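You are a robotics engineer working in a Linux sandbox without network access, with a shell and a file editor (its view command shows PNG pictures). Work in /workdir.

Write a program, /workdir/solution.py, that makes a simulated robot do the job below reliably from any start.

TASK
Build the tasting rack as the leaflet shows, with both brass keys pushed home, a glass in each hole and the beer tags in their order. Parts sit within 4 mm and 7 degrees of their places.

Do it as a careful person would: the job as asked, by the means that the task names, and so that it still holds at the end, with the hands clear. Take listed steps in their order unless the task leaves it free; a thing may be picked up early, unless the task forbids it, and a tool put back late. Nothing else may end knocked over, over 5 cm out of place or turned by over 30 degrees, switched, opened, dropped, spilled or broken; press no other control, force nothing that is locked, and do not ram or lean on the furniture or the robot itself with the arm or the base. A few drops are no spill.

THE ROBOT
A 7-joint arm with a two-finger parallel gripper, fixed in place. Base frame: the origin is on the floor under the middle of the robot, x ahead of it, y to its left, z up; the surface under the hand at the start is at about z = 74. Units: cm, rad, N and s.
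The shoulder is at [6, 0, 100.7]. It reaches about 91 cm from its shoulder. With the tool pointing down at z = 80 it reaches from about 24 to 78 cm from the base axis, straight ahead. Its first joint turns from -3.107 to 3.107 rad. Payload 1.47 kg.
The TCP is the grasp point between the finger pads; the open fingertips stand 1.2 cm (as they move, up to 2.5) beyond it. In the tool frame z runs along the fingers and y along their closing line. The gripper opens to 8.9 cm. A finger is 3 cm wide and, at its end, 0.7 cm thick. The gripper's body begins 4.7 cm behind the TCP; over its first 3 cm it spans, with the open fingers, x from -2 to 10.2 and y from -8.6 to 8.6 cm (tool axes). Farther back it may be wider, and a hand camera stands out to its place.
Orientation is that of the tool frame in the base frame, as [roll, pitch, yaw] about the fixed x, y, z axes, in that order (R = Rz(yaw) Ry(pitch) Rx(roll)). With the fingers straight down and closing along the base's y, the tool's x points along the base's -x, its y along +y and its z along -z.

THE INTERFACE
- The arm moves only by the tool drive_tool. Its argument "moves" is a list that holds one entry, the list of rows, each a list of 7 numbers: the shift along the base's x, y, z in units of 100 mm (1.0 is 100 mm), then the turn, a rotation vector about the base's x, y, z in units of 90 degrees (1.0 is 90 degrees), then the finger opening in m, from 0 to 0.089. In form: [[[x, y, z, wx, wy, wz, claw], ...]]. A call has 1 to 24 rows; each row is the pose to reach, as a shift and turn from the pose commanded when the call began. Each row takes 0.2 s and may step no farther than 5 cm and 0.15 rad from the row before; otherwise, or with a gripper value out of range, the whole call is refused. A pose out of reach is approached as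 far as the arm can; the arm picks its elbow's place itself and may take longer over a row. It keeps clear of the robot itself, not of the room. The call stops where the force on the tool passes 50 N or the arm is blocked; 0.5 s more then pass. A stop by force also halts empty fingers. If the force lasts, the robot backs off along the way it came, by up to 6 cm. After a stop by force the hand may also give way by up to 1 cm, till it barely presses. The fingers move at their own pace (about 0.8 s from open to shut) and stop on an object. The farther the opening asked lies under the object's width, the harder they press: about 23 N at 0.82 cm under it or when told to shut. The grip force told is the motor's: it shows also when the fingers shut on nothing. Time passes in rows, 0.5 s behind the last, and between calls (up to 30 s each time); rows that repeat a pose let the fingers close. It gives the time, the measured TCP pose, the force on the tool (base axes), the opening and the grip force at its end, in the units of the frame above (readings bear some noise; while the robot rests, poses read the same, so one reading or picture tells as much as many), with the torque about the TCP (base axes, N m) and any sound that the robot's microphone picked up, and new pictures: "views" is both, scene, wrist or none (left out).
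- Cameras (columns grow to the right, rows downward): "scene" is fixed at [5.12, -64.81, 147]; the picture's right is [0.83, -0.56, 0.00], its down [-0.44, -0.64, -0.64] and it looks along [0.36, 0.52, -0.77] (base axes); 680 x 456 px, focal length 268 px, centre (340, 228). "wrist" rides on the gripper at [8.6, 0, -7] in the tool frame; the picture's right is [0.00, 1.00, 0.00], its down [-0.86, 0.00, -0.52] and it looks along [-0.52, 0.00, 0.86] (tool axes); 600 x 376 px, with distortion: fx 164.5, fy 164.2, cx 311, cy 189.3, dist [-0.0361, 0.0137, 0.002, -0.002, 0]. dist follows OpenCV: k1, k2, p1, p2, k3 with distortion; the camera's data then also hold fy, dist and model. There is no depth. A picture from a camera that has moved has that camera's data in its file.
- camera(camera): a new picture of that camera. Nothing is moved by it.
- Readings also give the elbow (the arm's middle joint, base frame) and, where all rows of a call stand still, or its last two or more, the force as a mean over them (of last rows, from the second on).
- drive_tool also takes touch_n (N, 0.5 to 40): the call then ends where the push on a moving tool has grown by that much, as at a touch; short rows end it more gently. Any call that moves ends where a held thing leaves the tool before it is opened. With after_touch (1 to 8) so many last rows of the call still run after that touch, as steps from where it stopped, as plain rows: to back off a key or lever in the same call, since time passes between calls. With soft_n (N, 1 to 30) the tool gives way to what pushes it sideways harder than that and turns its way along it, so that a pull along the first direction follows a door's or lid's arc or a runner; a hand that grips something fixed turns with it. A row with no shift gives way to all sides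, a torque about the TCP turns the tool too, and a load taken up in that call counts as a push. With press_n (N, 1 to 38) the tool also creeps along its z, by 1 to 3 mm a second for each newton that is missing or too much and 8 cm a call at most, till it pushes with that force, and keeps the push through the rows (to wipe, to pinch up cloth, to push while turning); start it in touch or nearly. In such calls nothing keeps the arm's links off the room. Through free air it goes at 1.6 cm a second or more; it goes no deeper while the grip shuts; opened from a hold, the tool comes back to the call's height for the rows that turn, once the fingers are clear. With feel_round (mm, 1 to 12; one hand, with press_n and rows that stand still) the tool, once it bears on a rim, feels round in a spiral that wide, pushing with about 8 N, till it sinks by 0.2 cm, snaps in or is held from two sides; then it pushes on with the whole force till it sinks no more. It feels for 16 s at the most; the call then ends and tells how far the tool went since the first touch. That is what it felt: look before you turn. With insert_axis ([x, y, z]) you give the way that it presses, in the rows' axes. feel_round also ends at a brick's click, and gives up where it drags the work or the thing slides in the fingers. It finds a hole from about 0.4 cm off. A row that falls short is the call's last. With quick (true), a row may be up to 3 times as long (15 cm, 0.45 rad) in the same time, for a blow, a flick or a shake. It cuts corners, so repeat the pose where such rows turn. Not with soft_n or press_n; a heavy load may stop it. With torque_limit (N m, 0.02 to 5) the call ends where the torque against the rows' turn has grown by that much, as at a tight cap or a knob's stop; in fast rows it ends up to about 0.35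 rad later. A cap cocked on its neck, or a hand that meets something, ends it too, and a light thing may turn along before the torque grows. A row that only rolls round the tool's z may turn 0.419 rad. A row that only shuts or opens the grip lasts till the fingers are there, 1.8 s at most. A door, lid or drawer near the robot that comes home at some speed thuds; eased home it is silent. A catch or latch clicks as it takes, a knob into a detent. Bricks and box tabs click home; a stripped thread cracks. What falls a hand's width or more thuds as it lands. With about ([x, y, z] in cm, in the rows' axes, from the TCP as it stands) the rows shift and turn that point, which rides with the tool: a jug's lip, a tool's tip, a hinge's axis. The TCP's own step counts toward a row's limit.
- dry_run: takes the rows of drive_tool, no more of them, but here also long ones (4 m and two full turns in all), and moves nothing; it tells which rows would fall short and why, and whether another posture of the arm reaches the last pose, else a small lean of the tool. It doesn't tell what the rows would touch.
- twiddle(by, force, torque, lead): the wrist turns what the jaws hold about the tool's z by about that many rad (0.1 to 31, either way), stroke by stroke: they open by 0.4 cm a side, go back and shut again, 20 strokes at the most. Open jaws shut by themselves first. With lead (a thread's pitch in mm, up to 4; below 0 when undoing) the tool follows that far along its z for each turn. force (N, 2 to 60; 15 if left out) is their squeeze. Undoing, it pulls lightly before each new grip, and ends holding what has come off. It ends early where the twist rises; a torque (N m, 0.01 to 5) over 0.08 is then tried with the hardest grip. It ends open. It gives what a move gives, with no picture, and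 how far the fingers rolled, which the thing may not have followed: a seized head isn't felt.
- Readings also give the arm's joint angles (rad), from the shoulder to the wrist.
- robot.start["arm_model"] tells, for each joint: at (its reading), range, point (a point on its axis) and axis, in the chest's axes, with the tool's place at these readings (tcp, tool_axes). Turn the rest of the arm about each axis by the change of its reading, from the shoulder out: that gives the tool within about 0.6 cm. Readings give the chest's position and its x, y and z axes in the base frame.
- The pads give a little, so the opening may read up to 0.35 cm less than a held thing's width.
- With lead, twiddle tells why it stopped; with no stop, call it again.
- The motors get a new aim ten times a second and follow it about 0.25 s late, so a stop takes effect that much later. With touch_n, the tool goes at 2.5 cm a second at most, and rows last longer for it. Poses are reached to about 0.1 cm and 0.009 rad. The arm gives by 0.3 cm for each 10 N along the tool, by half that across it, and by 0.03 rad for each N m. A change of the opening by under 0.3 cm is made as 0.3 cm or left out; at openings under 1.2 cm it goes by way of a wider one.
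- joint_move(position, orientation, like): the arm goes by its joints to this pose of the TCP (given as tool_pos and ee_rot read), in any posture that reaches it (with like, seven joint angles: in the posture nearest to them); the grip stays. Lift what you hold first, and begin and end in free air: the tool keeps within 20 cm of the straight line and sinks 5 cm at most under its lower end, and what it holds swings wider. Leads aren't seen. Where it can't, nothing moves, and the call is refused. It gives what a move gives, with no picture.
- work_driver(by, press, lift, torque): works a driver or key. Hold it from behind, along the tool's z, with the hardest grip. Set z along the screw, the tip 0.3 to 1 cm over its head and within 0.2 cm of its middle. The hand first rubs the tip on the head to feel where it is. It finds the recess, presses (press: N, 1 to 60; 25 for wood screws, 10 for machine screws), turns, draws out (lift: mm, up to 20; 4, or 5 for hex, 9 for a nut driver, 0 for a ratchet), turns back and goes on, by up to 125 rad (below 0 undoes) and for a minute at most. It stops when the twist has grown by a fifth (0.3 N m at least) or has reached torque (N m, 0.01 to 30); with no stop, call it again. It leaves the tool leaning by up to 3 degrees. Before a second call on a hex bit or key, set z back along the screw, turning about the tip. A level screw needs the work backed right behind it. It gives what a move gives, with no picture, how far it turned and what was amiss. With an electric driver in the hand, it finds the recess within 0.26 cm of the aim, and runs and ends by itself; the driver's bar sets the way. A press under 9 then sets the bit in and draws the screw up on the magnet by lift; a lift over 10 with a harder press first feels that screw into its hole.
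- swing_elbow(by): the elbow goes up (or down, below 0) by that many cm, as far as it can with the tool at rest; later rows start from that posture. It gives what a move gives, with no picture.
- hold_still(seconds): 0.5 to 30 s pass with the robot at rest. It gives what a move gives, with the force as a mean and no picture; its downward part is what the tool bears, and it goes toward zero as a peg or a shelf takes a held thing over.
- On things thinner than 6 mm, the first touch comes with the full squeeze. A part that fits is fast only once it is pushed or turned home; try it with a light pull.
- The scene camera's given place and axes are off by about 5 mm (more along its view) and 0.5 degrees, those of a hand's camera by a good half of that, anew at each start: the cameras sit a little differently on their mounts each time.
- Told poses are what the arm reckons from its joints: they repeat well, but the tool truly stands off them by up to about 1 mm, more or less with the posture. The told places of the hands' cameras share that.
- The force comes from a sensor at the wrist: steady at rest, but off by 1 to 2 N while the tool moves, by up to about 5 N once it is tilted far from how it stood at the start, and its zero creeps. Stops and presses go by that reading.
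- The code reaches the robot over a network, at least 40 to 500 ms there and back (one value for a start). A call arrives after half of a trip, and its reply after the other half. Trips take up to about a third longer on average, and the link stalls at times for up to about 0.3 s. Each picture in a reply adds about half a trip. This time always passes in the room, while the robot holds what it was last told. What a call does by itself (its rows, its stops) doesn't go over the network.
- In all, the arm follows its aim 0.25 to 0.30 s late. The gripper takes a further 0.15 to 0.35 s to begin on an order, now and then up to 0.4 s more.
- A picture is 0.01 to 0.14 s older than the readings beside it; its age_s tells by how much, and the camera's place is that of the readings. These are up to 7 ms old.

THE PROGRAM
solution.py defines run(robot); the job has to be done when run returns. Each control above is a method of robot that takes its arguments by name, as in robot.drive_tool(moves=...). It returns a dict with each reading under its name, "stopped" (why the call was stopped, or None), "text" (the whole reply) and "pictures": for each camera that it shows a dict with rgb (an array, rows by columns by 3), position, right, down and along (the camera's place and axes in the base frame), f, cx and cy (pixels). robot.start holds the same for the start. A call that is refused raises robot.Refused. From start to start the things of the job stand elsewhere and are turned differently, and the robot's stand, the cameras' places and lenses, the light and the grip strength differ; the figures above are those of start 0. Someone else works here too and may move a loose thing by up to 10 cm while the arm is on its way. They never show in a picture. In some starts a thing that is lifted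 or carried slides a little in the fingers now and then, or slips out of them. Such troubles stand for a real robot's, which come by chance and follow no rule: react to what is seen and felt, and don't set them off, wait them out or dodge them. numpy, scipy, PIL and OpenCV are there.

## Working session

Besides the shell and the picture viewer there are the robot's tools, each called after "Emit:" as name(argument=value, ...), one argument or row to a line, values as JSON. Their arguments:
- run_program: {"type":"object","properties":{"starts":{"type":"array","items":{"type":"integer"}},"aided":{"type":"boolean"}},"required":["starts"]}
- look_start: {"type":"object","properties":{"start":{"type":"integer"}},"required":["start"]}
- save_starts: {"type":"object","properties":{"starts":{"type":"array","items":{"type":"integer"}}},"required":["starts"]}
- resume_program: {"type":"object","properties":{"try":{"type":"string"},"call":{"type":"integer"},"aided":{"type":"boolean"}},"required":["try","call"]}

Start 0 reads:
time_s: 0.0
tool_pos: [45.56, -8.36, 101.02]
ee_rot: [-3.142, 0.0, 3.141]
wrist_force: [0.0, 0.0, 0.0]
torque: [0.0, 0.0, 0.0]
gripper_width: 8.89
grip_force: 0.0
joint angles: [-1.702, -0.831, 1.107, 2.115, 0.723, 1.503, 2.313]
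elbow: [13.32, 19.29, 122.2]
chest position: [0.01, -0.03, 100.68]
chest axes: [[1.0, -0.0002, 0.0], [0.0002, 1.0, 0.0], [0.0, 0.0, 1.0]]
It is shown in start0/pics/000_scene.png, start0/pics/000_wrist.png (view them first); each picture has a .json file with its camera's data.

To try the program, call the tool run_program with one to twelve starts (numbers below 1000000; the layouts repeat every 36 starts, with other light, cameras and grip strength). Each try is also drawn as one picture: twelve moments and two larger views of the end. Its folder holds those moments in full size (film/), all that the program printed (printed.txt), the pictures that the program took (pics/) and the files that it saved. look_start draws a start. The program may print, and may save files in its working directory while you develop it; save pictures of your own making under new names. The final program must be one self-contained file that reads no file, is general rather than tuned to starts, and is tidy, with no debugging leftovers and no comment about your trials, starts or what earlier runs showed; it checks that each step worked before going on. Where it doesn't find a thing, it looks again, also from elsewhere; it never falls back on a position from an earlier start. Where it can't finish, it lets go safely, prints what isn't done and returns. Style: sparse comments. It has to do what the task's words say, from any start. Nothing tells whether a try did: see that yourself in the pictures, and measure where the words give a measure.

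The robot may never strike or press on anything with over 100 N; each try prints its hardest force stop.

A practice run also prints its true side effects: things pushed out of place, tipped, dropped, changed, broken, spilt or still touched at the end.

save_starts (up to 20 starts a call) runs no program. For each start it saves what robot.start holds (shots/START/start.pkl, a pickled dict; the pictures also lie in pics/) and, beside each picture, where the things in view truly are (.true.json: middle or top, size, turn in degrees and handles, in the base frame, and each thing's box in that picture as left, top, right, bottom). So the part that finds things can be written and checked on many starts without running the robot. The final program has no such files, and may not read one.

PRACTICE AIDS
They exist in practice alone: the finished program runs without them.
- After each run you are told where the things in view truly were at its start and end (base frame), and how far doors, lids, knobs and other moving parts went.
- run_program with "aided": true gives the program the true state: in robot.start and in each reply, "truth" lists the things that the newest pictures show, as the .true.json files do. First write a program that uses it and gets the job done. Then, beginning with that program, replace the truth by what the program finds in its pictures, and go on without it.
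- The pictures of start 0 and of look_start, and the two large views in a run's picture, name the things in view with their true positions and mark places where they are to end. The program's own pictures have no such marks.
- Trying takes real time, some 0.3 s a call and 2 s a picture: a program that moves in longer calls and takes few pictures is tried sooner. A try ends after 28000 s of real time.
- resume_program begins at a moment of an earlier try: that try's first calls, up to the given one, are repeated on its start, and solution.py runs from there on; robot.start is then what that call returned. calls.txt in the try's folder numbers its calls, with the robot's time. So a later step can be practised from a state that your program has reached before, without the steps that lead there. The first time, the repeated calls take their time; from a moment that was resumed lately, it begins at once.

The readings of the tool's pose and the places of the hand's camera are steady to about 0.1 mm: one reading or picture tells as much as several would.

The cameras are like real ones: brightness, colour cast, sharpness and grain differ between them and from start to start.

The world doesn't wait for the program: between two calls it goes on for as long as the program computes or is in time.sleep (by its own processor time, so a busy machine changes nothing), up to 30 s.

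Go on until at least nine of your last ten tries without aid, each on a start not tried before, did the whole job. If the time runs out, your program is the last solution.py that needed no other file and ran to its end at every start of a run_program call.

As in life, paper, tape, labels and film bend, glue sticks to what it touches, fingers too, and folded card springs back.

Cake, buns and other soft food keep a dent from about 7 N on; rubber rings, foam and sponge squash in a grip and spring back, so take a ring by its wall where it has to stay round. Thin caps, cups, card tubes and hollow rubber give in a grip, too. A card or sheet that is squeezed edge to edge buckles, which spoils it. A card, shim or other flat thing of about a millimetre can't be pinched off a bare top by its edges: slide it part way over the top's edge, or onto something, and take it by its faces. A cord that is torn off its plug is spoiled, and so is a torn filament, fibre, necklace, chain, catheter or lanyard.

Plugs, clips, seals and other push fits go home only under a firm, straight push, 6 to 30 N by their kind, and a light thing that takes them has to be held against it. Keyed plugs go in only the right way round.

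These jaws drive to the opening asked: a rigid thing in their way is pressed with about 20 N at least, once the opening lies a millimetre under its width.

```bash
cd /workdir; ls -laR . | head -50; cat start0/pics/*.json; nproc; python3 -c "import cv2, scipy, numpy; print(cv2.__version__, scipy.__version__, numpy.__version__)"
```

```text
.:
total 16
drwxr-xr-x  4 agent agent 4096 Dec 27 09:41 .
drwxr-xr-x 22 root  root  4096 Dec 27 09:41 ..
drwxr-xr-x  2 agent agent 4096 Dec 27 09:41 pics
drwxr-xr-x  3 agent agent 4096 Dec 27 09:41 start0

./pics:
total 8
drwxr-xr-x 2 agent agent 4096 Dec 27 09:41 .
drwxr-xr-x 4 agent agent 4096 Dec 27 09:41 ..

./start0:
total 12
drwxr-xr-x 3 agent agent 4096 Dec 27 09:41 .
drwxr-xr-x 4 agent agent 4096 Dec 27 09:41 ..
drwxr-xr-x 2 agent agent 4096 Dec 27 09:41 pics

./start0/pics:
total 736
drwxr-xr-x 2 agent agent   4096 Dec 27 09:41 .
drwxr-xr-x 3 agent agent   4096 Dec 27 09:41 ..
-rw-r--r-- 1 agent agent    195 Jan  1  1970 000_scene.json
-rw-r--r-- 1 agent agent 445605 Jan  1  1970 000_scene.png
-rw-r--r-- 1 agent agent    269 Jan  1  1970 000_wrist.json
-rw-r--r-- 1 agent agent 287520 Jan  1  1970 000_wrist.png
{"position": [5.12, -64.81, 147.0], "right": [0.8256, -0.5643, 0.0], "down": [-0.4357, -0.6374, -0.6355], "along": [0.3586, 0.5247, -0.7721], "f": 268.3, "cx": 340.0, "cy": 228.0, "age_s": 0.069}{"position": [36.86, -8.4, 108.0], "right": [-0.0002, 1.0, 0.0005], "down": [0.8554, -0.0001, 0.5179], "along": [0.5179, 0.0005, -0.8554], "f": 164.5, "cx": 311.0, "cy": 189.3, "fy": 164.2, "dist": [-0.0361, 0.0137, 0.002, -0.002, 0], "model": "radial", "age_s": 0.072}2
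4.12.0 1.16.1 2.3.5
```

View /workdir/start0/pics/000_scene.png

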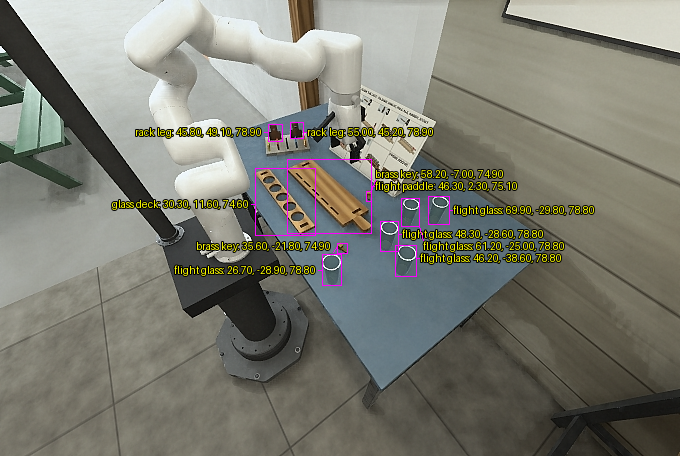

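View /workdir/start0/pics/000_wrist.png

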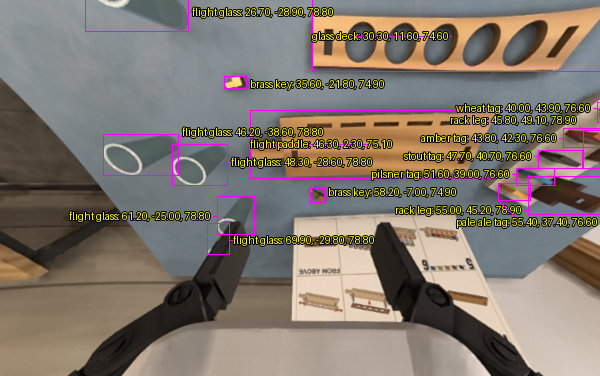

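Emit:
save_starts(
  starts=[0,1,2,3,4,5,6,7,8,9,10,11,12,13,14,15,16,17,18,19],
)

```text
shots/0: start.pkl, pics/000_scene.true.json, pics/000_wrist.true.json
shots/1: start.pkl, pics/000_scene.true.json, pics/000_wrist.true.json
shots/2: start.pkl, pics/000_scene.true.json, pics/000_wrist.true.json
shots/3: start.pkl, pics/000_scene.true.json, pics/000_wrist.true.json
shots/4: start.pkl, pics/000_scene.true.json, pics/000_wrist.true.json
shots/5: start.pkl, pics/000_scene.true.json, pics/000_wrist.true.json
shots/6: start.pkl, pics/000_scene.true.json, pics/000_wrist.true.json
shots/7: start.pkl, pics/000_scene.true.json, pics/000_wrist.true.json
shots/8: start.pkl, pics/000_scene.true.json, pics/000_wrist.true.json
shots/9: start.pkl, pics/000_scene.true.json, pics/000_wrist.true.json
shots/10: start.pkl, pics/000_scene.true.json, pics/000_wrist.true.json
shots/11: start.pkl, pics/000_scene.true.json, pics/000_wrist.true.json
shots/12: start.pkl, pics/000_scene.true.json, pics/000_wrist.true.json
shots/13: start.pkl, pics/000_scene.true.json, pics/000_wrist.true.json
shots/14: start.pkl, pics/000_scene.true.json, pics/000_wrist.true.json
shots/15: start.pkl, pics/000_scene.true.json, pics/000_wrist.true.json
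shots/16: start.pkl, pics/000_scene.true.json, pics/000_wrist.true.json
shots/17: start.pkl, pics/000_scene.true.json, pics/000_wrist.true.json
shots/18: start.pkl, pics/000_scene.true.json, pics/000_wrist.true.json
shots/19: start.pkl, pics/000_scene.true.json, pics/000_wrist.true.json
```

Emit:
look_start(
  start=1,
)

```text
time_s: 0.0
tool_pos: [37.15, -27.61, 107.59]
ee_rot: [-3.14, 0.0, 3.141]
wrist_force: [0.0, 0.0, 0.0]
torque: [0.0, 0.0, 0.0]
gripper_width: 8.88
grip_force: 0.1
joint angles: [-0.62, -0.215, -0.094, 1.955, -0.021, 1.4, 2.435]
elbow: [4.8, 0.2, 130.4]
chest position: [0.0, -0.0, 100.69]
chest axes: [[1.0, -0.0002, 0.0], [0.0002, 1.0, 0.0], [0.0, 0.0, 1.0]]
pictures: runs/002_start1/pics/000_scene.png, runs/002_start1/pics/000_wrist.png
```

Emit:
save_starts(
  starts=[20,21,22,23,24,25,26,27,28,29,30,31,32,33,34,35],
)

```text
shots/20: start.pkl, pics/000_scene.true.json, pics/000_wrist.true.json
shots/21: start.pkl, pics/000_scene.true.json, pics/000_wrist.true.json
shots/22: start.pkl, pics/000_scene.true.json, pics/000_wrist.true.json
shots/23: start.pkl, pics/000_scene.true.json, pics/000_wrist.true.json
shots/24: start.pkl, pics/000_scene.true.json, pics/000_wrist.true.json
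shots/25: start.pkl, pics/000_scene.true.json, pics/000_wrist.true.json
shots/26: start.pkl, pics/000_scene.true.json, pics/000_wrist.true.json
shots/27: start.pkl, pics/000_scene.true.json, pics/000_wrist.true.json
shots/28: start.pkl, pics/000_scene.true.json, pics/000_wrist.true.json
shots/29: start.pkl, pics/000_scene.true.json, pics/000_wrist.true.json
shots/30: start.pkl, pics/000_scene.true.json, pics/000_wrist.true.json
shots/31: start.pkl, pics/000_scene.true.json, pics/000_wrist.true.json
shots/32: start.pkl, pics/000_scene.true.json, pics/000_wrist.true.json
shots/33: start.pkl, pics/000_scene.true.json, pics/000_wrist.true.json
shots/34: start.pkl, pics/000_scene.true.json, pics/000_wrist.true.json
shots/35: start.pkl, pics/000_scene.true.json, pics/000_wrist.true.json
```

```bash
cd /workdir; ls -R shots/0; cat shots/0/pics/000_scene.true.json; echo; cat shots/0/pics/000_wrist.true.json; echo; python3 -c "
import pickle
d=pickle.load(open('shots/0/start.pkl','rb'))
for k,v in d.items():
    if k!='pictures': print(k,v)
    else:
        for c,p in v.items(): print(c,{a:(b if a!='rgb' else b.shape) for a,b in p.items()})
"
```

```text
shots/0:
pics
start.pkl

shots/0/pics:
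000_scene.json
000_scene.png
000_scene.true.json
000_wrist.json
000_wrist.png
000_wrist.true.json
{"time_s": 0.0, "things": [{"name": "flight paddle", "centre": [46.3, 2.3, 75.1], "size": [45.8, 12.0, 2.1], "yaw": -88.0, "tilt": 0, "foot_top_z": [74.0, 76.1], "box": [287, 159, 371, 233]}, {"name": "rack leg", "centre": [45.8, 49.1, 78.9], "size": [1.2, 5.6, 8.6], "yaw": -113.0, "tilt": 0, "foot_top_z": [74.5, 83.2], "box": [268, 124, 282, 141]}, {"name": "brass key", "centre": [58.2, -7.0, 74.9], "size": [3.5, 1.4, 1.9], "yaw": 56.0, "tilt": 0, "foot_top_z": [74.0, 75.9], "box": [366, 191, 371, 201]}, {"name": "rack leg", "centre": [55.0, 45.2, 78.9], "size": [1.2, 5.6, 8.6], "yaw": -113.0, "tilt": 0, "foot_top_z": [74.5, 83.2], "box": [290, 122, 303, 138]}, {"name": "brass key", "centre": [35.6, -21.8, 74.9], "size": [3.5, 1.4, 1.9], "yaw": 105.0, "tilt": 0, "foot_top_z": [74.0, 75.9], "box": [337, 243, 347, 253]}, {"name": "glass deck", "centre": [30.3, 11.6, 74.6], "size": [39.6, 6.0, 1.2], "yaw": -91.0, "tilt": 0, "foot_top_z": [74.0, 75.2], "box": [255, 168, 315, 235]}, {"name": "flight glass", "centre": [46.2, -38.6, 78.8], "size": [5.2, 5.2, 9.5], "yaw": -157.0, "tilt": 0, "foot_top_z": [74.0, 83.5], "box": [395, 245, 416, 276]}, {"name": "pilsner tag", "centre": [51.6, 39.0, 76.6], "size": [4.6, 0.7, 4.2], "yaw": -113.0, "tilt": 0, "foot_top_z": [74.5, 78.7]}, {"name": "flight glass", "centre": [26.7, -28.9, 78.8], "size": [5.2, 5.2, 9.5], "yaw": 7.0, "tilt": 0, "foot_top_z": [74.0, 83.5], "box": [322, 254, 341, 285]}, {"name": "wheat tag", "centre": [40.0, 43.9, 76.6], "size": [4.6, 0.7, 4.2], "yaw": -113.0, "tilt": 0, "foot_top_z": [74.5, 78.7]}, {"name": "flight glass", "centre": [48.3, -28.6, 78.8], "size": [5.2, 5.2, 9.5], "yaw": -18.0, "tilt": 0, "foot_top_z":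 [74.0, 83.5], "box": [380, 221, 398, 251]}, {"name": "pale ale tag", "centre": [55.4, 37.4, 76.6], "size": [4.6, 0.7, 4.2], "yaw": -113.0, "tilt": 0, "foot_top_z": [74.5, 78.7]}, {"name": "flight glass", "centre": [69.9, -29.8, 78.8], "size": [5.2, 5.2, 9.5], "yaw": -89.0, "tilt": 0, "foot_top_z": [74.0, 83.5], "box": [428, 196, 449, 224]}, {"name": "amber tag", "centre": [43.8, 42.3, 76.6], "size": [4.6, 0.7, 4.2], "yaw": -113.0, "tilt": 0, "foot_top_z": [74.5, 78.7]}, {"name": "flight glass", "centre": [61.2, -25.0, 78.8], "size": [5.2, 5.2, 9.5], "yaw": 139.0, "tilt": 0, "foot_top_z": [74.0, 83.5], "box": [401, 198, 419, 226]}, {"name": "stout tag", "centre": [47.7, 40.7, 76.6], "size": [4.6, 0.7, 4.2], "yaw": -113.0, "tilt": 0, "foot_top_z": [74.5, 78.7]}]}
{"time_s": 0.0, "things": [{"name": "flight paddle", "centre": [46.3, 2.3, 75.1], "size": [45.8, 12.0, 2.1], "yaw": -88.0, "tilt": 0, "foot_top_z": [74.0, 76.1], "box": [250, 110, 497, 178]}, {"name": "rack leg", "centre": [45.8, 49.1, 78.9], "size": [1.2, 5.6, 8.6], "yaw": -113.0, "tilt": 0, "foot_top_z": [74.5, 83.2], "box": [583, 130, 637, 168]}, {"name": "brass key", "centre": [58.2, -7.0, 74.9], "size": [3.5, 1.4, 1.9], "yaw": 56.0, "tilt": 0, "foot_top_z": [74.0, 75.9], "box": [310, 188, 324, 202]}, {"name": "rack leg", "centre": [55.0, 45.2, 78.9], "size": [1.2, 5.6, 8.6], "yaw": -113.0, "tilt": 0, "foot_top_z": [74.5, 83.2], "box": [528, 176, 615, 214]}, {"name": "brass key", "centre": [35.6, -21.8, 74.9], "size": [3.5, 1.4, 1.9], "yaw": 105.0, "tilt": 0, "foot_top_z": [74.0, 75.9], "box": [224, 76, 246, 88]}, {"name": "glass deck", "centre": [30.3, 11.6, 74.6], "size": [39.6, 6.0, 1.2], "yaw": -91.0, "tilt": 0, "foot_top_z": [74.0, 75.2], "box": [312, -2, 612, 71]}, {"name": "flight glass", "centre": [46.2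, -38.6, 78.8], "size": [5.2, 5.2, 9.5], "yaw": -157.0, "tilt": 0, "foot_top_z": [74.0, 83.5], "box": [103, 134, 178, 175]}, {"name": "pilsner tag", "centre": [51.6, 39.0, 76.6], "size": [4.6, 0.7, 4.2], "yaw": -113.0, "tilt": 0, "foot_top_z": [74.5, 78.7], "box": [516, 168, 554, 185]}, {"name": "flight glass", "centre": [26.7, -28.9, 78.8], "size": [5.2, 5.2, 9.5], "yaw": 7.0, "tilt": 0, "foot_top_z": [74.0, 83.5], "box": [85, -11, 188, 31]}, {"name": "wheat tag", "centre": [40.0, 43.9, 76.6], "size": [4.6, 0.7, 4.2], "yaw": -113.0, "tilt": 0, "foot_top_z": [74.5, 78.7], "box": [597, 102, 640, 122]}, {"name": "flight glass", "centre": [48.3, -28.6, 78.8], "size": [5.2, 5.2, 9.5], "yaw": -18.0, "tilt": 0, "foot_top_z": [74.0, 83.5], "box": [172, 144, 227, 185]}, {"name": "pale ale tag", "centre": [55.4, 37.4, 76.6], "size": [4.6, 0.7, 4.2], "yaw": -113.0, "tilt": 0, "foot_top_z": [74.5, 78.7], "box": [498, 183, 530, 200]}, {"name": "flight glass", "centre": [69.9, -29.8, 78.8], "size": [5.2, 5.2, 9.5], "yaw": -89.0, "tilt": 0, "foot_top_z": [74.0, 83.5], "box": [207, 223, 229, 254]}, {"name": "amber tag", "centre": [43.8, 42.3, 76.6], "size": [4.6, 0.7, 4.2], "yaw": -113.0, "tilt": 0, "foot_top_z": [74.5, 78.7], "box": [563, 128, 619, 147]}, {"name": "flight glass", "centre": [61.2, -25.0, 78.8], "size": [5.2, 5.2, 9.5], "yaw": 139.0, "tilt": 0, "foot_top_z": [74.0, 83.5], "box": [217, 196, 254, 234]}, {"name": "stout tag", "centre": [47.7, 40.7, 76.6], "size": [4.6, 0.7, 4.2], "yaw": -113.0, "tilt": 0, "foot_top_z": [74.5, 78.7], "box": [538, 150, 582, 168]}]}
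stopped None
text time_s: 0.0
tool_pos: [45.56, -8.36, 101.02]
ee_rot: [-3.142, 0.0, 3.141]
wrist_force: [0.0, 0.0, 0.0]
torque: [0.0, 0.0, 0.0]
gripper_width: 8.89
grip_force: 0.0
joint angles: [-1.702, -0.831, 1.107, 2.115, 0.723, 1.503, 2.313]
elbow: [13.32, 19.29, 122.2]
chest position: [0.01, -0.03, 100.68]
chest axes: [[1.0, -0.0002, 0.0], [0.0002, 1.0, 0.0], [0.0, 0.0, 1.0]]
time_s 0.0
tool_pos [45.56, -8.36, 101.02]
ee_rot [-3.142, 0.0, 3.141]
wrist_force [0.0, 0.0, 0.0]
torque [0.0, 0.0, 0.0]
gripper_width 8.89
grip_force 0.0
joint angles [-1.702, -0.831, 1.107, 2.115, 0.723, 1.503, 2.313]
elbow [13.32, 19.29, 122.2]
chest position [0.01, -0.03, 100.68]
chest axes [[1.0, -0.0002, 0.0], [0.0002, 1.0, 0.0], [0.0, 0.0, 1.0]]
scene {'position': array([  5.12, -64.81, 147.  ]), 'right': array([ 0.8256, -0.5643,  0.    ]), 'down': array([-0.4357, -0.6374, -0.6355]), 'along': array([ 0.3586,  0.5247, -0.7721]), 'f': 268.3, 'cx': 340.0, 'cy': 228.0, 'age_s': 0.069, 'rgb': (456, 680, 3)}
wrist {'position': array([ 36.86,  -8.4 , 108.  ]), 'right': array([-2.e-04,  1.e+00,  5.e-04]), 'down': array([ 8.554e-01, -1.000e-04,  5.179e-01]), 'along': array([ 5.179e-01,  5.000e-04, -8.554e-01]), 'f': 164.5, 'cx': 311.0, 'cy': 189.3, 'fy': 164.2, 'dist': array([-0.0361,  0.0137,  0.002 , -0.002 ,  0.    ]), 'model': 'radial', 'age_s': 0.072, 'rgb': (376, 600, 3)}
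arm_model {'at': [-1.70135, -0.83043, 1.10671, 2.11586, 0.72274, 1.50325, 2.31239], 'range': [[-3.05433, 3.05433], [-2.02458, 2.05949], [-3.05433, 3.05433], [-0.05236, 3.15905], [-3.05433, 3.05433], [-1.65806, 3.10669], [-3.05433, 3.05433]], 'point': [[6.0, 0.0, 0.0], [6.0, 0.0, 0.0], [8.82, 21.45, 19.76], [13.27, 19.26, 21.5], [40.41, -2.73, 25.0], [40.41, -2.73, 25.0], [45.55, -8.34, 15.3]], 'axis': [[0.0, 0.0, 1.0], [0.9915, -0.1303, 0.0], [0.0962, 0.732, 0.6745], [0.5224, 0.5397, -0.6602], [0.6746, -0.7351, -0.0671], [0.7367, 0.6762, -0.0003], [0.0, -0.0005, -1.0]], 'slides': [False, False, False, False, False, False, False], 'tcp': [45.55, -8.35, 0.32], 'tool_axes': [[-1.0, -0.0009, 0.0], [-0.0009, 1.0, -0.0005], [0.0, -0.0005, -1.0]]}
```

View /workdir/runs/002_start1/pics/000_scene.png

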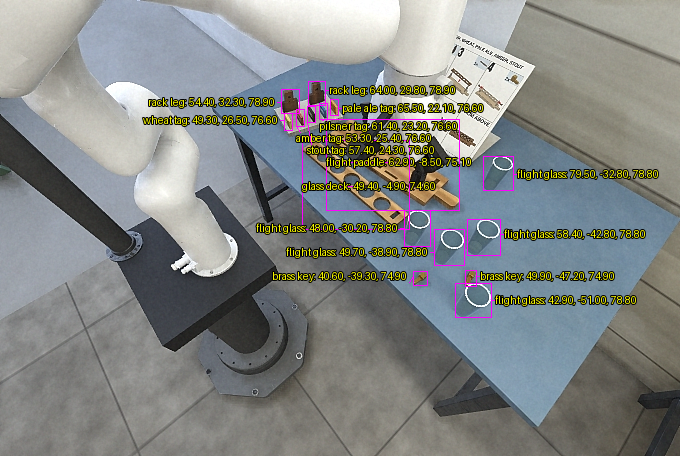

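View /workdir/runs/002_start1/pics/000_wrist.png

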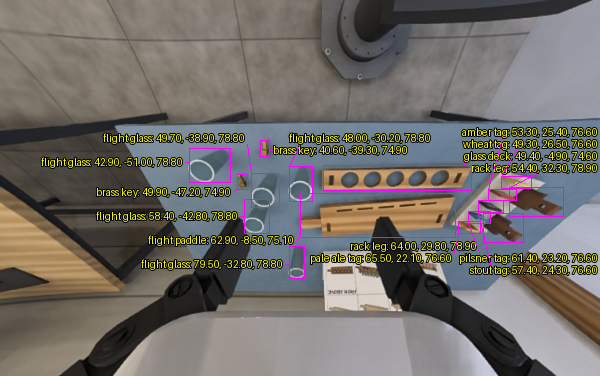

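```bash
cd /workdir; cat > tab.py <<'E'
import json,pickle,numpy as np
for s in range(36):
    d=pickle.load(open(f'shots/{s}/start.pkl','rb'))
    T={}
    seen=set()
    for c in ('scene','wrist'):
        for t in json.load(open(f'shots/{s}/pics/000_{c}.true.json'))['things']:
            k=(t['name'],tuple(t['centre']))
            if k in seen: continue
            seen.add(k); T.setdefault(t['name'],[]).append(t)
    print('==',s,d['tool_pos'],d['ee_rot'],'scene',d['pictures']['scene']['position'],d['pictures']['scene']['f'],'wf',d['pictures']['wrist']['f'], 'sh',d['arm_model']['point'][0],d['chest position'])
    for n in sorted(T):
        print('   ',n,T[n][0]['size'],[(t['centre'],t['yaw']) for t in T[n]])
E
python3 tab.py | head -150
```

```text
== 0 [45.56, -8.36, 101.02] [-3.142, 0.0, 3.141] scene [  5.12 -64.81 147.  ] 268.3 wf 164.5 sh [6.0, 0.0, 0.0] [0.01, -0.03, 100.68]
    amber tag [4.6, 0.7, 4.2] [([43.8, 42.3, 76.6], -113.0)]
    brass key [3.5, 1.4, 1.9] [([58.2, -7.0, 74.9], 56.0), ([35.6, -21.8, 74.9], 105.0)]
    flight glass [5.2, 5.2, 9.5] [([46.2, -38.6, 78.8], -157.0), ([26.7, -28.9, 78.8], 7.0), ([48.3, -28.6, 78.8], -18.0), ([69.9, -29.8, 78.8], -89.0), ([61.2, -25.0, 78.8], 139.0)]
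    flight paddle [45.8, 12.0, 2.1] [([46.3, 2.3, 75.1], -88.0)]
    glass deck [39.6, 6.0, 1.2] [([30.3, 11.6, 74.6], -91.0)]
    pale ale tag [4.6, 0.7, 4.2] [([55.4, 37.4, 76.6], -113.0)]
    pilsner tag [4.6, 0.7, 4.2] [([51.6, 39.0, 76.6], -113.0)]
    rack leg [1.2, 5.6, 8.6] [([45.8, 49.1, 78.9], -113.0), ([55.0, 45.2, 78.9], -113.0)]
    stout tag [4.6, 0.7, 4.2] [([47.7, 40.7, 76.6], -113.0)]
    wheat tag [4.6, 0.7, 4.2] [([40.0, 43.9, 76.6], -113.0)]
== 1 [37.15, -27.61, 107.59] [-3.14, 0.0, 3.141] scene [  5.12 -49.85 146.97] 316.3 wf 164.5 sh [6.0, 0.0, 0.0] [0.0, -0.0, 100.69]
    amber tag [4.6, 0.7, 4.2] [([53.3, 25.4, 76.6], -105.0)]
    brass key [3.5, 1.4, 1.9] [([49.9, -47.2, 74.9], 15.0), ([40.6, -39.3, 74.9], -6.0)]
    flight glass [5.2, 5.2, 9.5] [([48.0, -30.2, 78.8], -52.0), ([58.4, -42.8, 78.8], 36.0), ([49.7, -38.9, 78.8], 26.0), ([79.5, -32.8, 78.8], 54.0), ([42.9, -51.0, 78.8], 73.0)]
    flight paddle [45.8, 12.0, 2.1] [([62.9, -8.5, 75.1], -85.0)]
    glass deck [39.6, 6.0, 1.2] [([49.4, -4.9, 74.6], -89.0)]
    pale ale tag [4.6, 0.7, 4.2] [([65.5, 22.1, 76.6], -105.0)]
    pilsner tag [4.6, 0.7, 4.2] [([61.4, 23.2, 76.6], -105.0)]
    rack leg [1.2, 5.6, 8.6] [([54.4, 32.3, 78.9], -105.0), ([64.0, 29.8, 78.9], -105.0)]
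    stout tag [4.6, 0.7, 4.2] [([57.4, 24.3, 76.6], -105.0)]
    wheat tag [4.6, 0.7, 4.2] [([49.3, 26.5, 76.6], -105.0)]
== 2 [36.42, 25.87, 107.93] [3.14, 0.002, 3.142] scene [ 40.02  49.87 146.94] 272.1 wf 164.5 sh [6.0, 0.0, 0.0] [-0.0, 0.01, 100.71]
    amber tag [4.6, 0.7, 4.2] [([32.9, 44.7, 76.6], -48.0)]
    brass key [3.5, 1.4, 1.9] [([85.9, 13.0, 74.9], 15.0), ([74.4, -7.7, 74.9], -100.0)]
    flight glass [5.2, 5.2, 9.5] [([34.2, 13.8, 78.8], 15.0), ([64.4, -6.8, 78.8], 103.0), ([69.6, -15.3, 78.8], 140.0), ([88.1, -0.1, 78.8], -17.0), ([77.5, 3.1, 78.8], 63.0)]
    flight paddle [45.8, 12.0, 2.1] [([55.0, 24.3, 75.1], 140.0)]
    glass deck [39.6, 6.0, 1.2] [([32.5, 28.0, 74.6], -45.0)]
    pale ale tag [4.6, 0.7, 4.2] [([42.3, 53.1, 76.6], -48.0)]
    pilsner tag [4.6, 0.7, 4.2] [([39.2, 50.3, 76.6], -48.0)]
    rack leg [1.2, 5.6, 8.6] [([27.6, 49.3, 78.9], -48.0), ([35.1, 56.0, 78.9], -48.0)]
    stout tag [4.6, 0.7, 4.2] [([36.0, 47.5, 76.6], -48.0)]
    wheat tag [4.6, 0.7, 4.2] [([29.8, 41.9, 76.6], -48.0)]
== 3 [45.59, 8.02, 100.65] [3.14, 0.002, 3.141] scene [ 22.17  64.78 147.05] 259.1 wf 164.5 sh [6.0, 0.0, 0.0] [0.01, -0.01, 100.69]
    amber tag [4.6, 0.7, 4.2] [([51.9, 36.4, 76.6], -88.0)]
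    brass key [3.5, 1.4, 1.9] [([37.3, -31.6, 74.9], -101.0), ([54.6, -32.0, 74.9], -161.0)]
    flight glass [5.2, 5.2, 9.5] [([25.0, -11.3, 78.8], -80.0), ([25.1, -19.2, 78.8], 113.0), ([45.3, -32.6, 78.8], -160.0), ([61.3, -21.0, 78.8], 173.0), ([44.8, -46.0, 78.8], -36.0)]
    flight paddle [45.8, 12.0, 2.1] [([47.9, 0.3, 75.1], -86.0)]
    glass deck [39.6, 6.0, 1.2] [([33.8, 3.7, 74.6], -90.0)]
    pale ale tag [4.6, 0.7, 4.2] [([64.5, 37.0, 76.6], -88.0)]
    pilsner tag [4.6, 0.7, 4.2] [([60.3, 36.8, 76.6], -88.0)]
    rack leg [1.2, 5.6, 8.6] [([50.8, 43.4, 78.9], -88.0), ([60.8, 43.8, 78.9], -88.0)]
    stout tag [4.6, 0.7, 4.2] [([56.1, 36.6, 76.6], -88.0)]
    wheat tag [4.6, 0.7, 4.2] [([47.7, 36.2, 76.6], -88.0)]
== 4 [45.83, 6.27, 101.75] [-3.138, -0.002, -3.138] scene [  5.25  64.99 147.02] 287.9 wf 164.5 sh [6.0, 0.0, 0.0] [0.02, 0.01, 100.69]
    amber tag [4.6, 0.7, 4.2] [([31.3, 54.4, 76.6], -41.0)]
    brass key [3.5, 1.4, 1.9] [([43.4, 16.4, 74.9], -111.0), ([55.4, 1.1, 74.9], 7.0)]
    flight glass [5.2, 5.2, 9.5] [([70.0, -2.4, 78.8], 118.0), ([86.5, -0.3, 78.8], 80.0), ([65.8, 4.9, 78.8], 132.0), ([86.4, 21.3, 78.8], 79.0), ([75.5, 11.2, 78.8], 78.0)]
    flight paddle [45.8, 12.0, 2.1] [([56.3, 34.6, 75.1], -41.0)]
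    glass deck [39.6, 6.0, 1.2] [([43.4, 26.0, 74.6], -45.0)]
    pale ale tag [4.6, 0.7, 4.2] [([39.5, 64.0, 76.6], -41.0)]
    pilsner tag [4.6, 0.7, 4.2] [([36.8, 60.8, 76.6], -41.0)]
    rack leg [1.2, 5.6, 8.6] [([25.5, 58.4, 78.9], -41.0), ([32.0, 66.0, 78.9], -41.0)]
    stout tag [4.6, 0.7, 4.2] [([34.0, 57.6, 76.6], -41.0)]
    wheat tag [4.6, 0.7, 4.2] [([28.5, 51.2, 76.6], -41.0)]
== 5 [17.83, 42.68, 107.45] [3.141, 0.0, 3.141] scene [ 39.96  49.94 146.92] 283.5 wf 164.5 sh [6.0, 0.0, 0.0] [-0.0, -0.01, 100.69]
    amber tag [4.6, 0.7, 4.2] [([15.8, 64.6, 76.6], -41.0)]
    brass key [3.5, 1.4, 1.9] [([59.3, 43.0, 74.9], 123.0), ([60.0, 5.2, 74.9], -36.0)]
    flight glass [5.2, 5.2, 9.5] [([52.1, 10.5, 78.8], -63.0), ([75.1, 32.4, 78.8], -80.0), ([64.5, 10.9, 78.8], 129.0), ([44.7, 5.0, 78.8], 0.0), ([68.2, 22.2, 78.8], 82.0)]
    flight paddle [45.8, 12.0, 2.1] [([44.7, 38.6, 75.1], -44.0)]
    glass deck [39.6, 6.0, 1.2] [([27.6, 35.7, 74.6], -40.0)]
    pale ale tag [4.6, 0.7, 4.2] [([24.1, 74.0, 76.6], -41.0)]
    pilsner tag [4.6, 0.7, 4.2] [([21.3, 70.9, 76.6], -41.0)]
    rack leg [1.2, 5.6, 8.6] [([10.0, 68.6, 78.9], -41.0), ([16.6, 76.1, 78.9], -41.0)]
    stout tag [4.6, 0.7, 4.2] [([18.6, 67.7, 76.6], -41.0)]
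    wheat tag [4.6, 0.7, 4.2] [([13.0, 61.4, 76.6], -41.0)]
== 6 [8.94, 37.26, 99.89] [3.141, 0.0, -3.14] scene [  5.1   64.82 130.98] 310.5 wf 164.5 sh [6.0, 0.0, 0.0] [-0.01, -0.01, 100.7]
    amber tag [4.6, 0.7, 4.2] [([27.0, 53.0, 76.6], -32.0)]
    brass key [3.5, 1.4, 1.9] [([79.0, 6.0, 74.9], -86.0), ([71.7, 9.0, 74.9], 141.0)]
    flight glass [5.2, 5.2, 9.5] [([65.7, -0.4, 78.8], -82.0), ([72.5, -5.8, 78.8], -60.0), ([88.1, 0.6, 78.8], 156.0), ([67.0, -16.3, 78.8], 161.0), ([82.1, -11.1, 78.8], 159.0)]
    flight paddle [45.8, 12.0, 2.1] [([53.6, 33.4, 75.1], -39.0)]
    glass deck [39.6, 6.0, 1.2] [([44.1, 15.8, 74.6], -31.0)]
    pale ale tag [4.6, 0.7, 4.2] [([33.8, 63.7, 76.6], -32.0)]
    pilsner tag [4.6, 0.7, 4.2] [([31.6, 60.1, 76.6], -32.0)]
    rack leg [1.2, 5.6, 8.6] [([20.7, 56.1, 78.9], -32.0), ([26.1, 64.6, 78.9], -32.0)]
    stout tag [4.6, 0.7, 4.2] [([29.3, 56.6, 76.6], -32.0)]
    wheat tag [4.6, 0.7, 4.2] [([24.8, 49.5, 76.6], -32.0)]
== 7 [39.26, -29.98, 105.29] [3.141, 0.0, 3.142] scene [ 39.88  49.82 146.99] 275.9 wf 164.5 sh [6.0, 0.0, 0.0] [-0.01, 0.0, 100.72]
    amber tag [4.6, 0.7, 4.2] [([41.1, 19.3, 76.6], -87.0)]
    brass key [3.5, 1.4, 1.9] [([28.1, -61.8, 74.9], -11.0), ([43.3, -16.4, 74.9], 30.0)]
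    flight glass [5.2, 5.2, 9.5] [([39.7, -48.6, 78.8], 106.0), ([27.3, -38.6, 78.8], -165.0), ([42.9, -59.7, 78.8], 117.0), ([51.2, -48.9, 78.8], -92.0), ([74.8, -41.8, 78.8], 164.0)]
    flight paddle [45.8, 12.0, 2.1] [([53.3, -16.4, 75.1], -90.0)]
    glass deck [39.6, 6.0, 1.2] [([27.3, -11.1, 74.6], 79.0)]
    pale ale tag [4.6, 0.7, 4.2] [([53.7, 19.9, 76.6], -87.0)]
    pilsner tag [4.6, 0.7, 4.2] [([49.5, 19.7, 76.6], -87.0)]
    rack leg [1.2, 5.6, 8.6] [([40.0, 26.3, 78.9], -87.0), ([50.0, 26.7, 78.9], -87.0)]
    stout tag [4.6, 0.7, 4.2] [([45.3, 19.5, 76.6], -87.0)]
    wheat tag [4.6, 0.7, 4.2] [([36.9, 19.1, 76.6], -87.0)]
== 8 [45.64, -27.76, 103.12] [-3.139, 0.002, 3.14] scene [ 40.04  49.74 131.03] 269.4 wf 164.5 sh [6.0, 0.0, 0.0] [0.0, -0.0, 100.69]
    amber tag [4.6, 0.7, 4.2] [([51.8, 25.9, 76.6], -75.0)]
    brass key [3.5, 1.4, 1.9] [([53.3, -55.9, 74.9], 82.0), ([66.5, -17.8, 74.9], 0.0)]
    flight glass [5.2, 5.2, 9.5] [([40.2, -36.7, 78.8], 108.0), ([33.2, -46.9, 78.8], 155.0), ([30.4, -25.7, 78.8], -146.0), ([40.1, -27.7, 78.8], 27.0), ([58.7, -36.4, 78.8], 35.0)]
    flight paddle [45.8, 12.0, 2.1] [([53.6, -7.2, 75.1], -91.0)]
    glass deck [39.6, 6.0, 1.2] [([36.0, 9.7, 74.6], -84.0)]
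    pale ale tag [4.6, 0.7, 4.2] [([63.9, 29.2, 76.6], -75.0)]
    pilsner tag [4.6, 0.7, 4.2] [([59.9, 28.1, 76.6], -75.0)]
    rack leg [1.2, 5.6, 8.6] [([49.1, 32.4, 78.9], -75.0), ([58.8, 35.1, 78.9], -75.0)]
    stout tag [4.6, 0.7, 4.2] [([55.8, 27.0, 76.6], -75.0)]
    wheat tag [4.6, 0.7, 4.2] [([47.7, 24.8, 76.6], -75.0)]
== 9 [35.16, 15.26, 104.68] [3.142, 0.002, -3.14] scene [ 22.17  49.98 146.96] 227.9 wf 164.5 sh [6.0, 0.0, 0.0] [-0.0, -0.01, 100.69]
    amber tag [4.6, 0.7, 4.2] [([21.1, 56.2, 76.6], -43.0)]
    brass key [3.5, 1.4, 1.9] [([39.8, 30.4, 74.9], -175.0), ([68.7, 32.4, 74.9], 126.0)]
    flight glass [5.2, 5.2, 9.5] [([57.1, -2.7, 78.8], -45.0), ([73.6, 12.1, 78.8], -92.0), ([73.5, -7.3, 78.8], 45.0), ([58.8, 7.0, 78.8], 121.0), ([66.4, 1.5, 78.8], 126.0)]
    flight paddle [45.8, 12.0, 2.1] [([50.8, 35.9, 75.1], -43.0)]
    glass deck [39.6, 6.0, 1.2] [([21.8, 32.6, 74.6], -37.0)]
    pale ale tag [4.6, 0.7, 4.2] [([29.8, 65.4, 76.6], -43.0)]
    pilsner tag [4.6, 0.7, 4.2] [([26.9, 62.3, 76.6], -43.0)]
    rack leg [1.2, 5.6, 8.6] [([15.5, 60.4, 78.9], -43.0), ([22.4, 67.7, 78.9], -43.0)]
    stout tag [4.6, 0.7, 4.2] [([24.0, 59.3, 76.6], -43.0)]
    wheat tag [4.6, 0.7, 4.2] [([18.3, 53.1, 76.6], -43.0)]
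== 10 [44.21, 13.85, 99.47] [3.142, 0.002, -3.138] scene [ 40.02  64.87 146.94] 272.8 wf 164.5 sh [6.0, 0.0, 0.0] [0.0, -0.02, 100.7]
    amber tag [4.6, 0.7, 4.2] [([19.0, 55.6, 76.6], -61.0)]
    brass key [3.5, 1.4, 1.9] [([69.2, 10.2, 74.9], -82.0), ([33.9, 15.8, 74.9], 4.0)]
    flight glass [5.2, 5.2, 9.5] [([54.1, 3.0, 78.8], -156.0), ([59.5, -9.5, 78.8], -62.0), ([76.8, 16.1, 78.8], 38.0), ([85.9, 22.5, 78.8], 68.0), ([75.6, 2.3, 78.8], -95.0)]
    flight paddle [45.8, 12.0, 2.1] [([47.5, 30.6, 75.1], -42.0)]
    glass deck [39.6, 6.0, 1.2] [([35.7, 25.1, 74.6], -44.0)]
    pale ale tag [4.6, 0.7, 4.2] [([30.1, 61.6, 76.6], -61.0)]
    pilsner tag [4.6, 0.7, 4.2] [([26.4, 59.6, 76.6], -61.0)]
    rack leg [1.2, 5.6, 8.6] [([15.0, 61.4, 78.9], -61.0), ([23.7, 66.2, 78.9], -61.0)]
    stout tag [4.6, 0.7, 4.2] [([22.7, 57.6, 76.6], -61.0)]
    wheat tag [4.6, 0.7, 4.2] [([15.3, 53.6, 76.6], -61.0)]
== 11 [43.35, -16.81, 99.42] [3.14, 0.0, 3.141] scene [ 40.1   64.76 131.03] 311.6 wf 164.5 sh [6.0, 0.0, 0.0] [0.01, -0.01, 100.69]
    amber tag [4.6, 0.7, 4.2] [([47.1, 34.6, 76.6], -109.0)]
    brass key [3.5, 1.4, 1.9] [([33.7, -26.7, 74.9], 116.0), ([33.1, -32.0, 74.9], 158.0)]
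    flight glass [5.2, 5.2, 9.5] [([30.6, -40.8, 78.8], -122.0), ([51.2, -42.7, 78.8], 113.0), ([65.4, -30.5, 78.8], -143.0), ([39.4, -41.2, 78.8], 13.0), ([40.9, -31.4, 78.8], -134.0)]
    flight paddle [45.8, 12.0, 2.1] [([47.8, -0.5, 75.1], -89.0)]
    glass deck [39.6, 6.0, 1.2] [([33.9, 1.1, 74.6], 87.0)]
    pale ale tag [4.6, 0.7, 4.2] [([59.0, 30.5, 76.6], -109.0)]
    pilsner tag [4.6, 0.7, 4.2] [([55.0, 31.9, 76.6], -109.0)]
    rack leg [1.2, 5.6, 8.6] [([48.6, 41.5, 78.9], -109.0), ([58.1, 38.2, 78.9], -109.0)]
    stout tag [4.6, 0.7, 4.2] [([51.1, 33.2, 76.6], -109.0)]
    wheat tag [4.6, 0.7, 4.2] [([43.1, 36.0, 76.6], -109.0)]
== 12 [41.92, 8.74, 106.33] [3.142, 0.002, -3.14] scene [ 40.19  64.8  131.04] 283.8 wf 164.5 sh [6.0, 0.0, 0.0] [-0.01, -0.0, 100.69]
    amber tag [4.6, 0.7, 4.2] [([38.4, 25.5, 76.6], -61.0)]
    brass key [3.5, 1.4, 1.9] [([74.7, -26.2, 74.9], -178.0), ([62.4, -34.4, 74.9], 52.0)]
    flight glass [5.2, 5.2, 9.5] [([55.4, -52.2, 78.8], -3.0), ([52.1, -35.3, 78.8], -11.0), ([31.0, -32.5, 78.8], 20.0), ([35.0, -43.6, 78.8], 63.0), ([74.2, -34.4, 78.8], 152.0)]
    flight paddle [45.8, 12.0, 2.1] [([55.7, -6.0, 75.1], -88.0)]
    glass deck [39.6, 6.0, 1.2] [([33.7, -6.9, 74.6], -90.0)]
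    pale ale tag [4.6, 0.7, 4.2] [([49.4, 31.7, 76.6], -61.0)]
    pilsner tag [4.6, 0.7, 4.2] [([45.7, 29.6, 76.6], -61.0)]
    rack leg [1.2, 5.6, 8.6] [([34.2, 31.2, 78.9], -61.0), ([43.0, 36.1, 78.9], -61.0)]
    stout tag [4.6, 0.7, 4.2] [([42.0, 27.6, 76.6], -61.0)]
    wheat tag [4.6, 0.7, 4.2] [([34.7, 23.4, 76.6], -61.0)]
== 13 [37.61, -29.25, 107.38] [3.14, 0.002, 3.138] scene [ 40.14  49.81 147.01] 262.6 wf 164.5 sh [6.0, 0.0, 0.0] [0.01, 0.0, 100.69]
    amber tag [4.6, 0.7, 4.2] [([43.1, 16.0, 76.6], -71.0)]
    brass key [3.5, 1.4, 1.9] [([25.9, -31.2, 74.9], 165.0), ([56.8, -45.8, 74.9], 124.0)]
    flight glass [5.2, 5.2, 9.5] [([49.5, -64.2, 78.8], 26.0), ([33.6, -39.6, 78.8], -130.0), ([31.4, -50.8, 78.8], -117.0), ([46.6, -49.2, 78.8], -1.0), ([73.6, -45.3, 78.8], -149.0)]
    flight paddle [45.8, 12.0, 2.1] [([45.9, -18.6, 75.1], -90.0)]
    glass deck [39.6, 6.0, 1.2] [([33.6, -12.8, 74.6], -90.0)]
    pale ale tag [4.6, 0.7, 4.2] [([55.0, 20.1, 76.6], -71.0)]Traceback (most recent call last):
  File "/workdir/tab.py", line 13, in <module>
    print('   ',n,T[n][0]['size'],[(t['centre'],t['yaw']) for t in T[n]])
    ~~~~~^^^^^^^^^^^^^^^^^^^^^^^^^^^^^^^^^^^^^^^^^^^^^^^^^^^^^^^^^^^^^^^^
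BrokenPipeError: [Errno 32] Broken pipe
```

```bash
cd /workdir; mkdir -p v; python3 -c "
import pickle,numpy as np,cv2
for c,n in (('scene',3),('wrist',3)):
  for b in range(0,36,12):
    ims=[]
    for s in range(b,b+12):
        im=pickle.load(open(f'shots/{s}/start.pkl','rb'))['pictures'][c]['rgb'][:,:,::-1].copy()
        cv2.putText(im,str(s),(10,30),0,1,(0,0,255),2); ims.append(im)
    cv2.imwrite(f'v/{c}{b}.png',np.vstack([np.hstack(ims[i:i+3]) for i in range(0,12,3)]))
"
```

```text
(no output)
```

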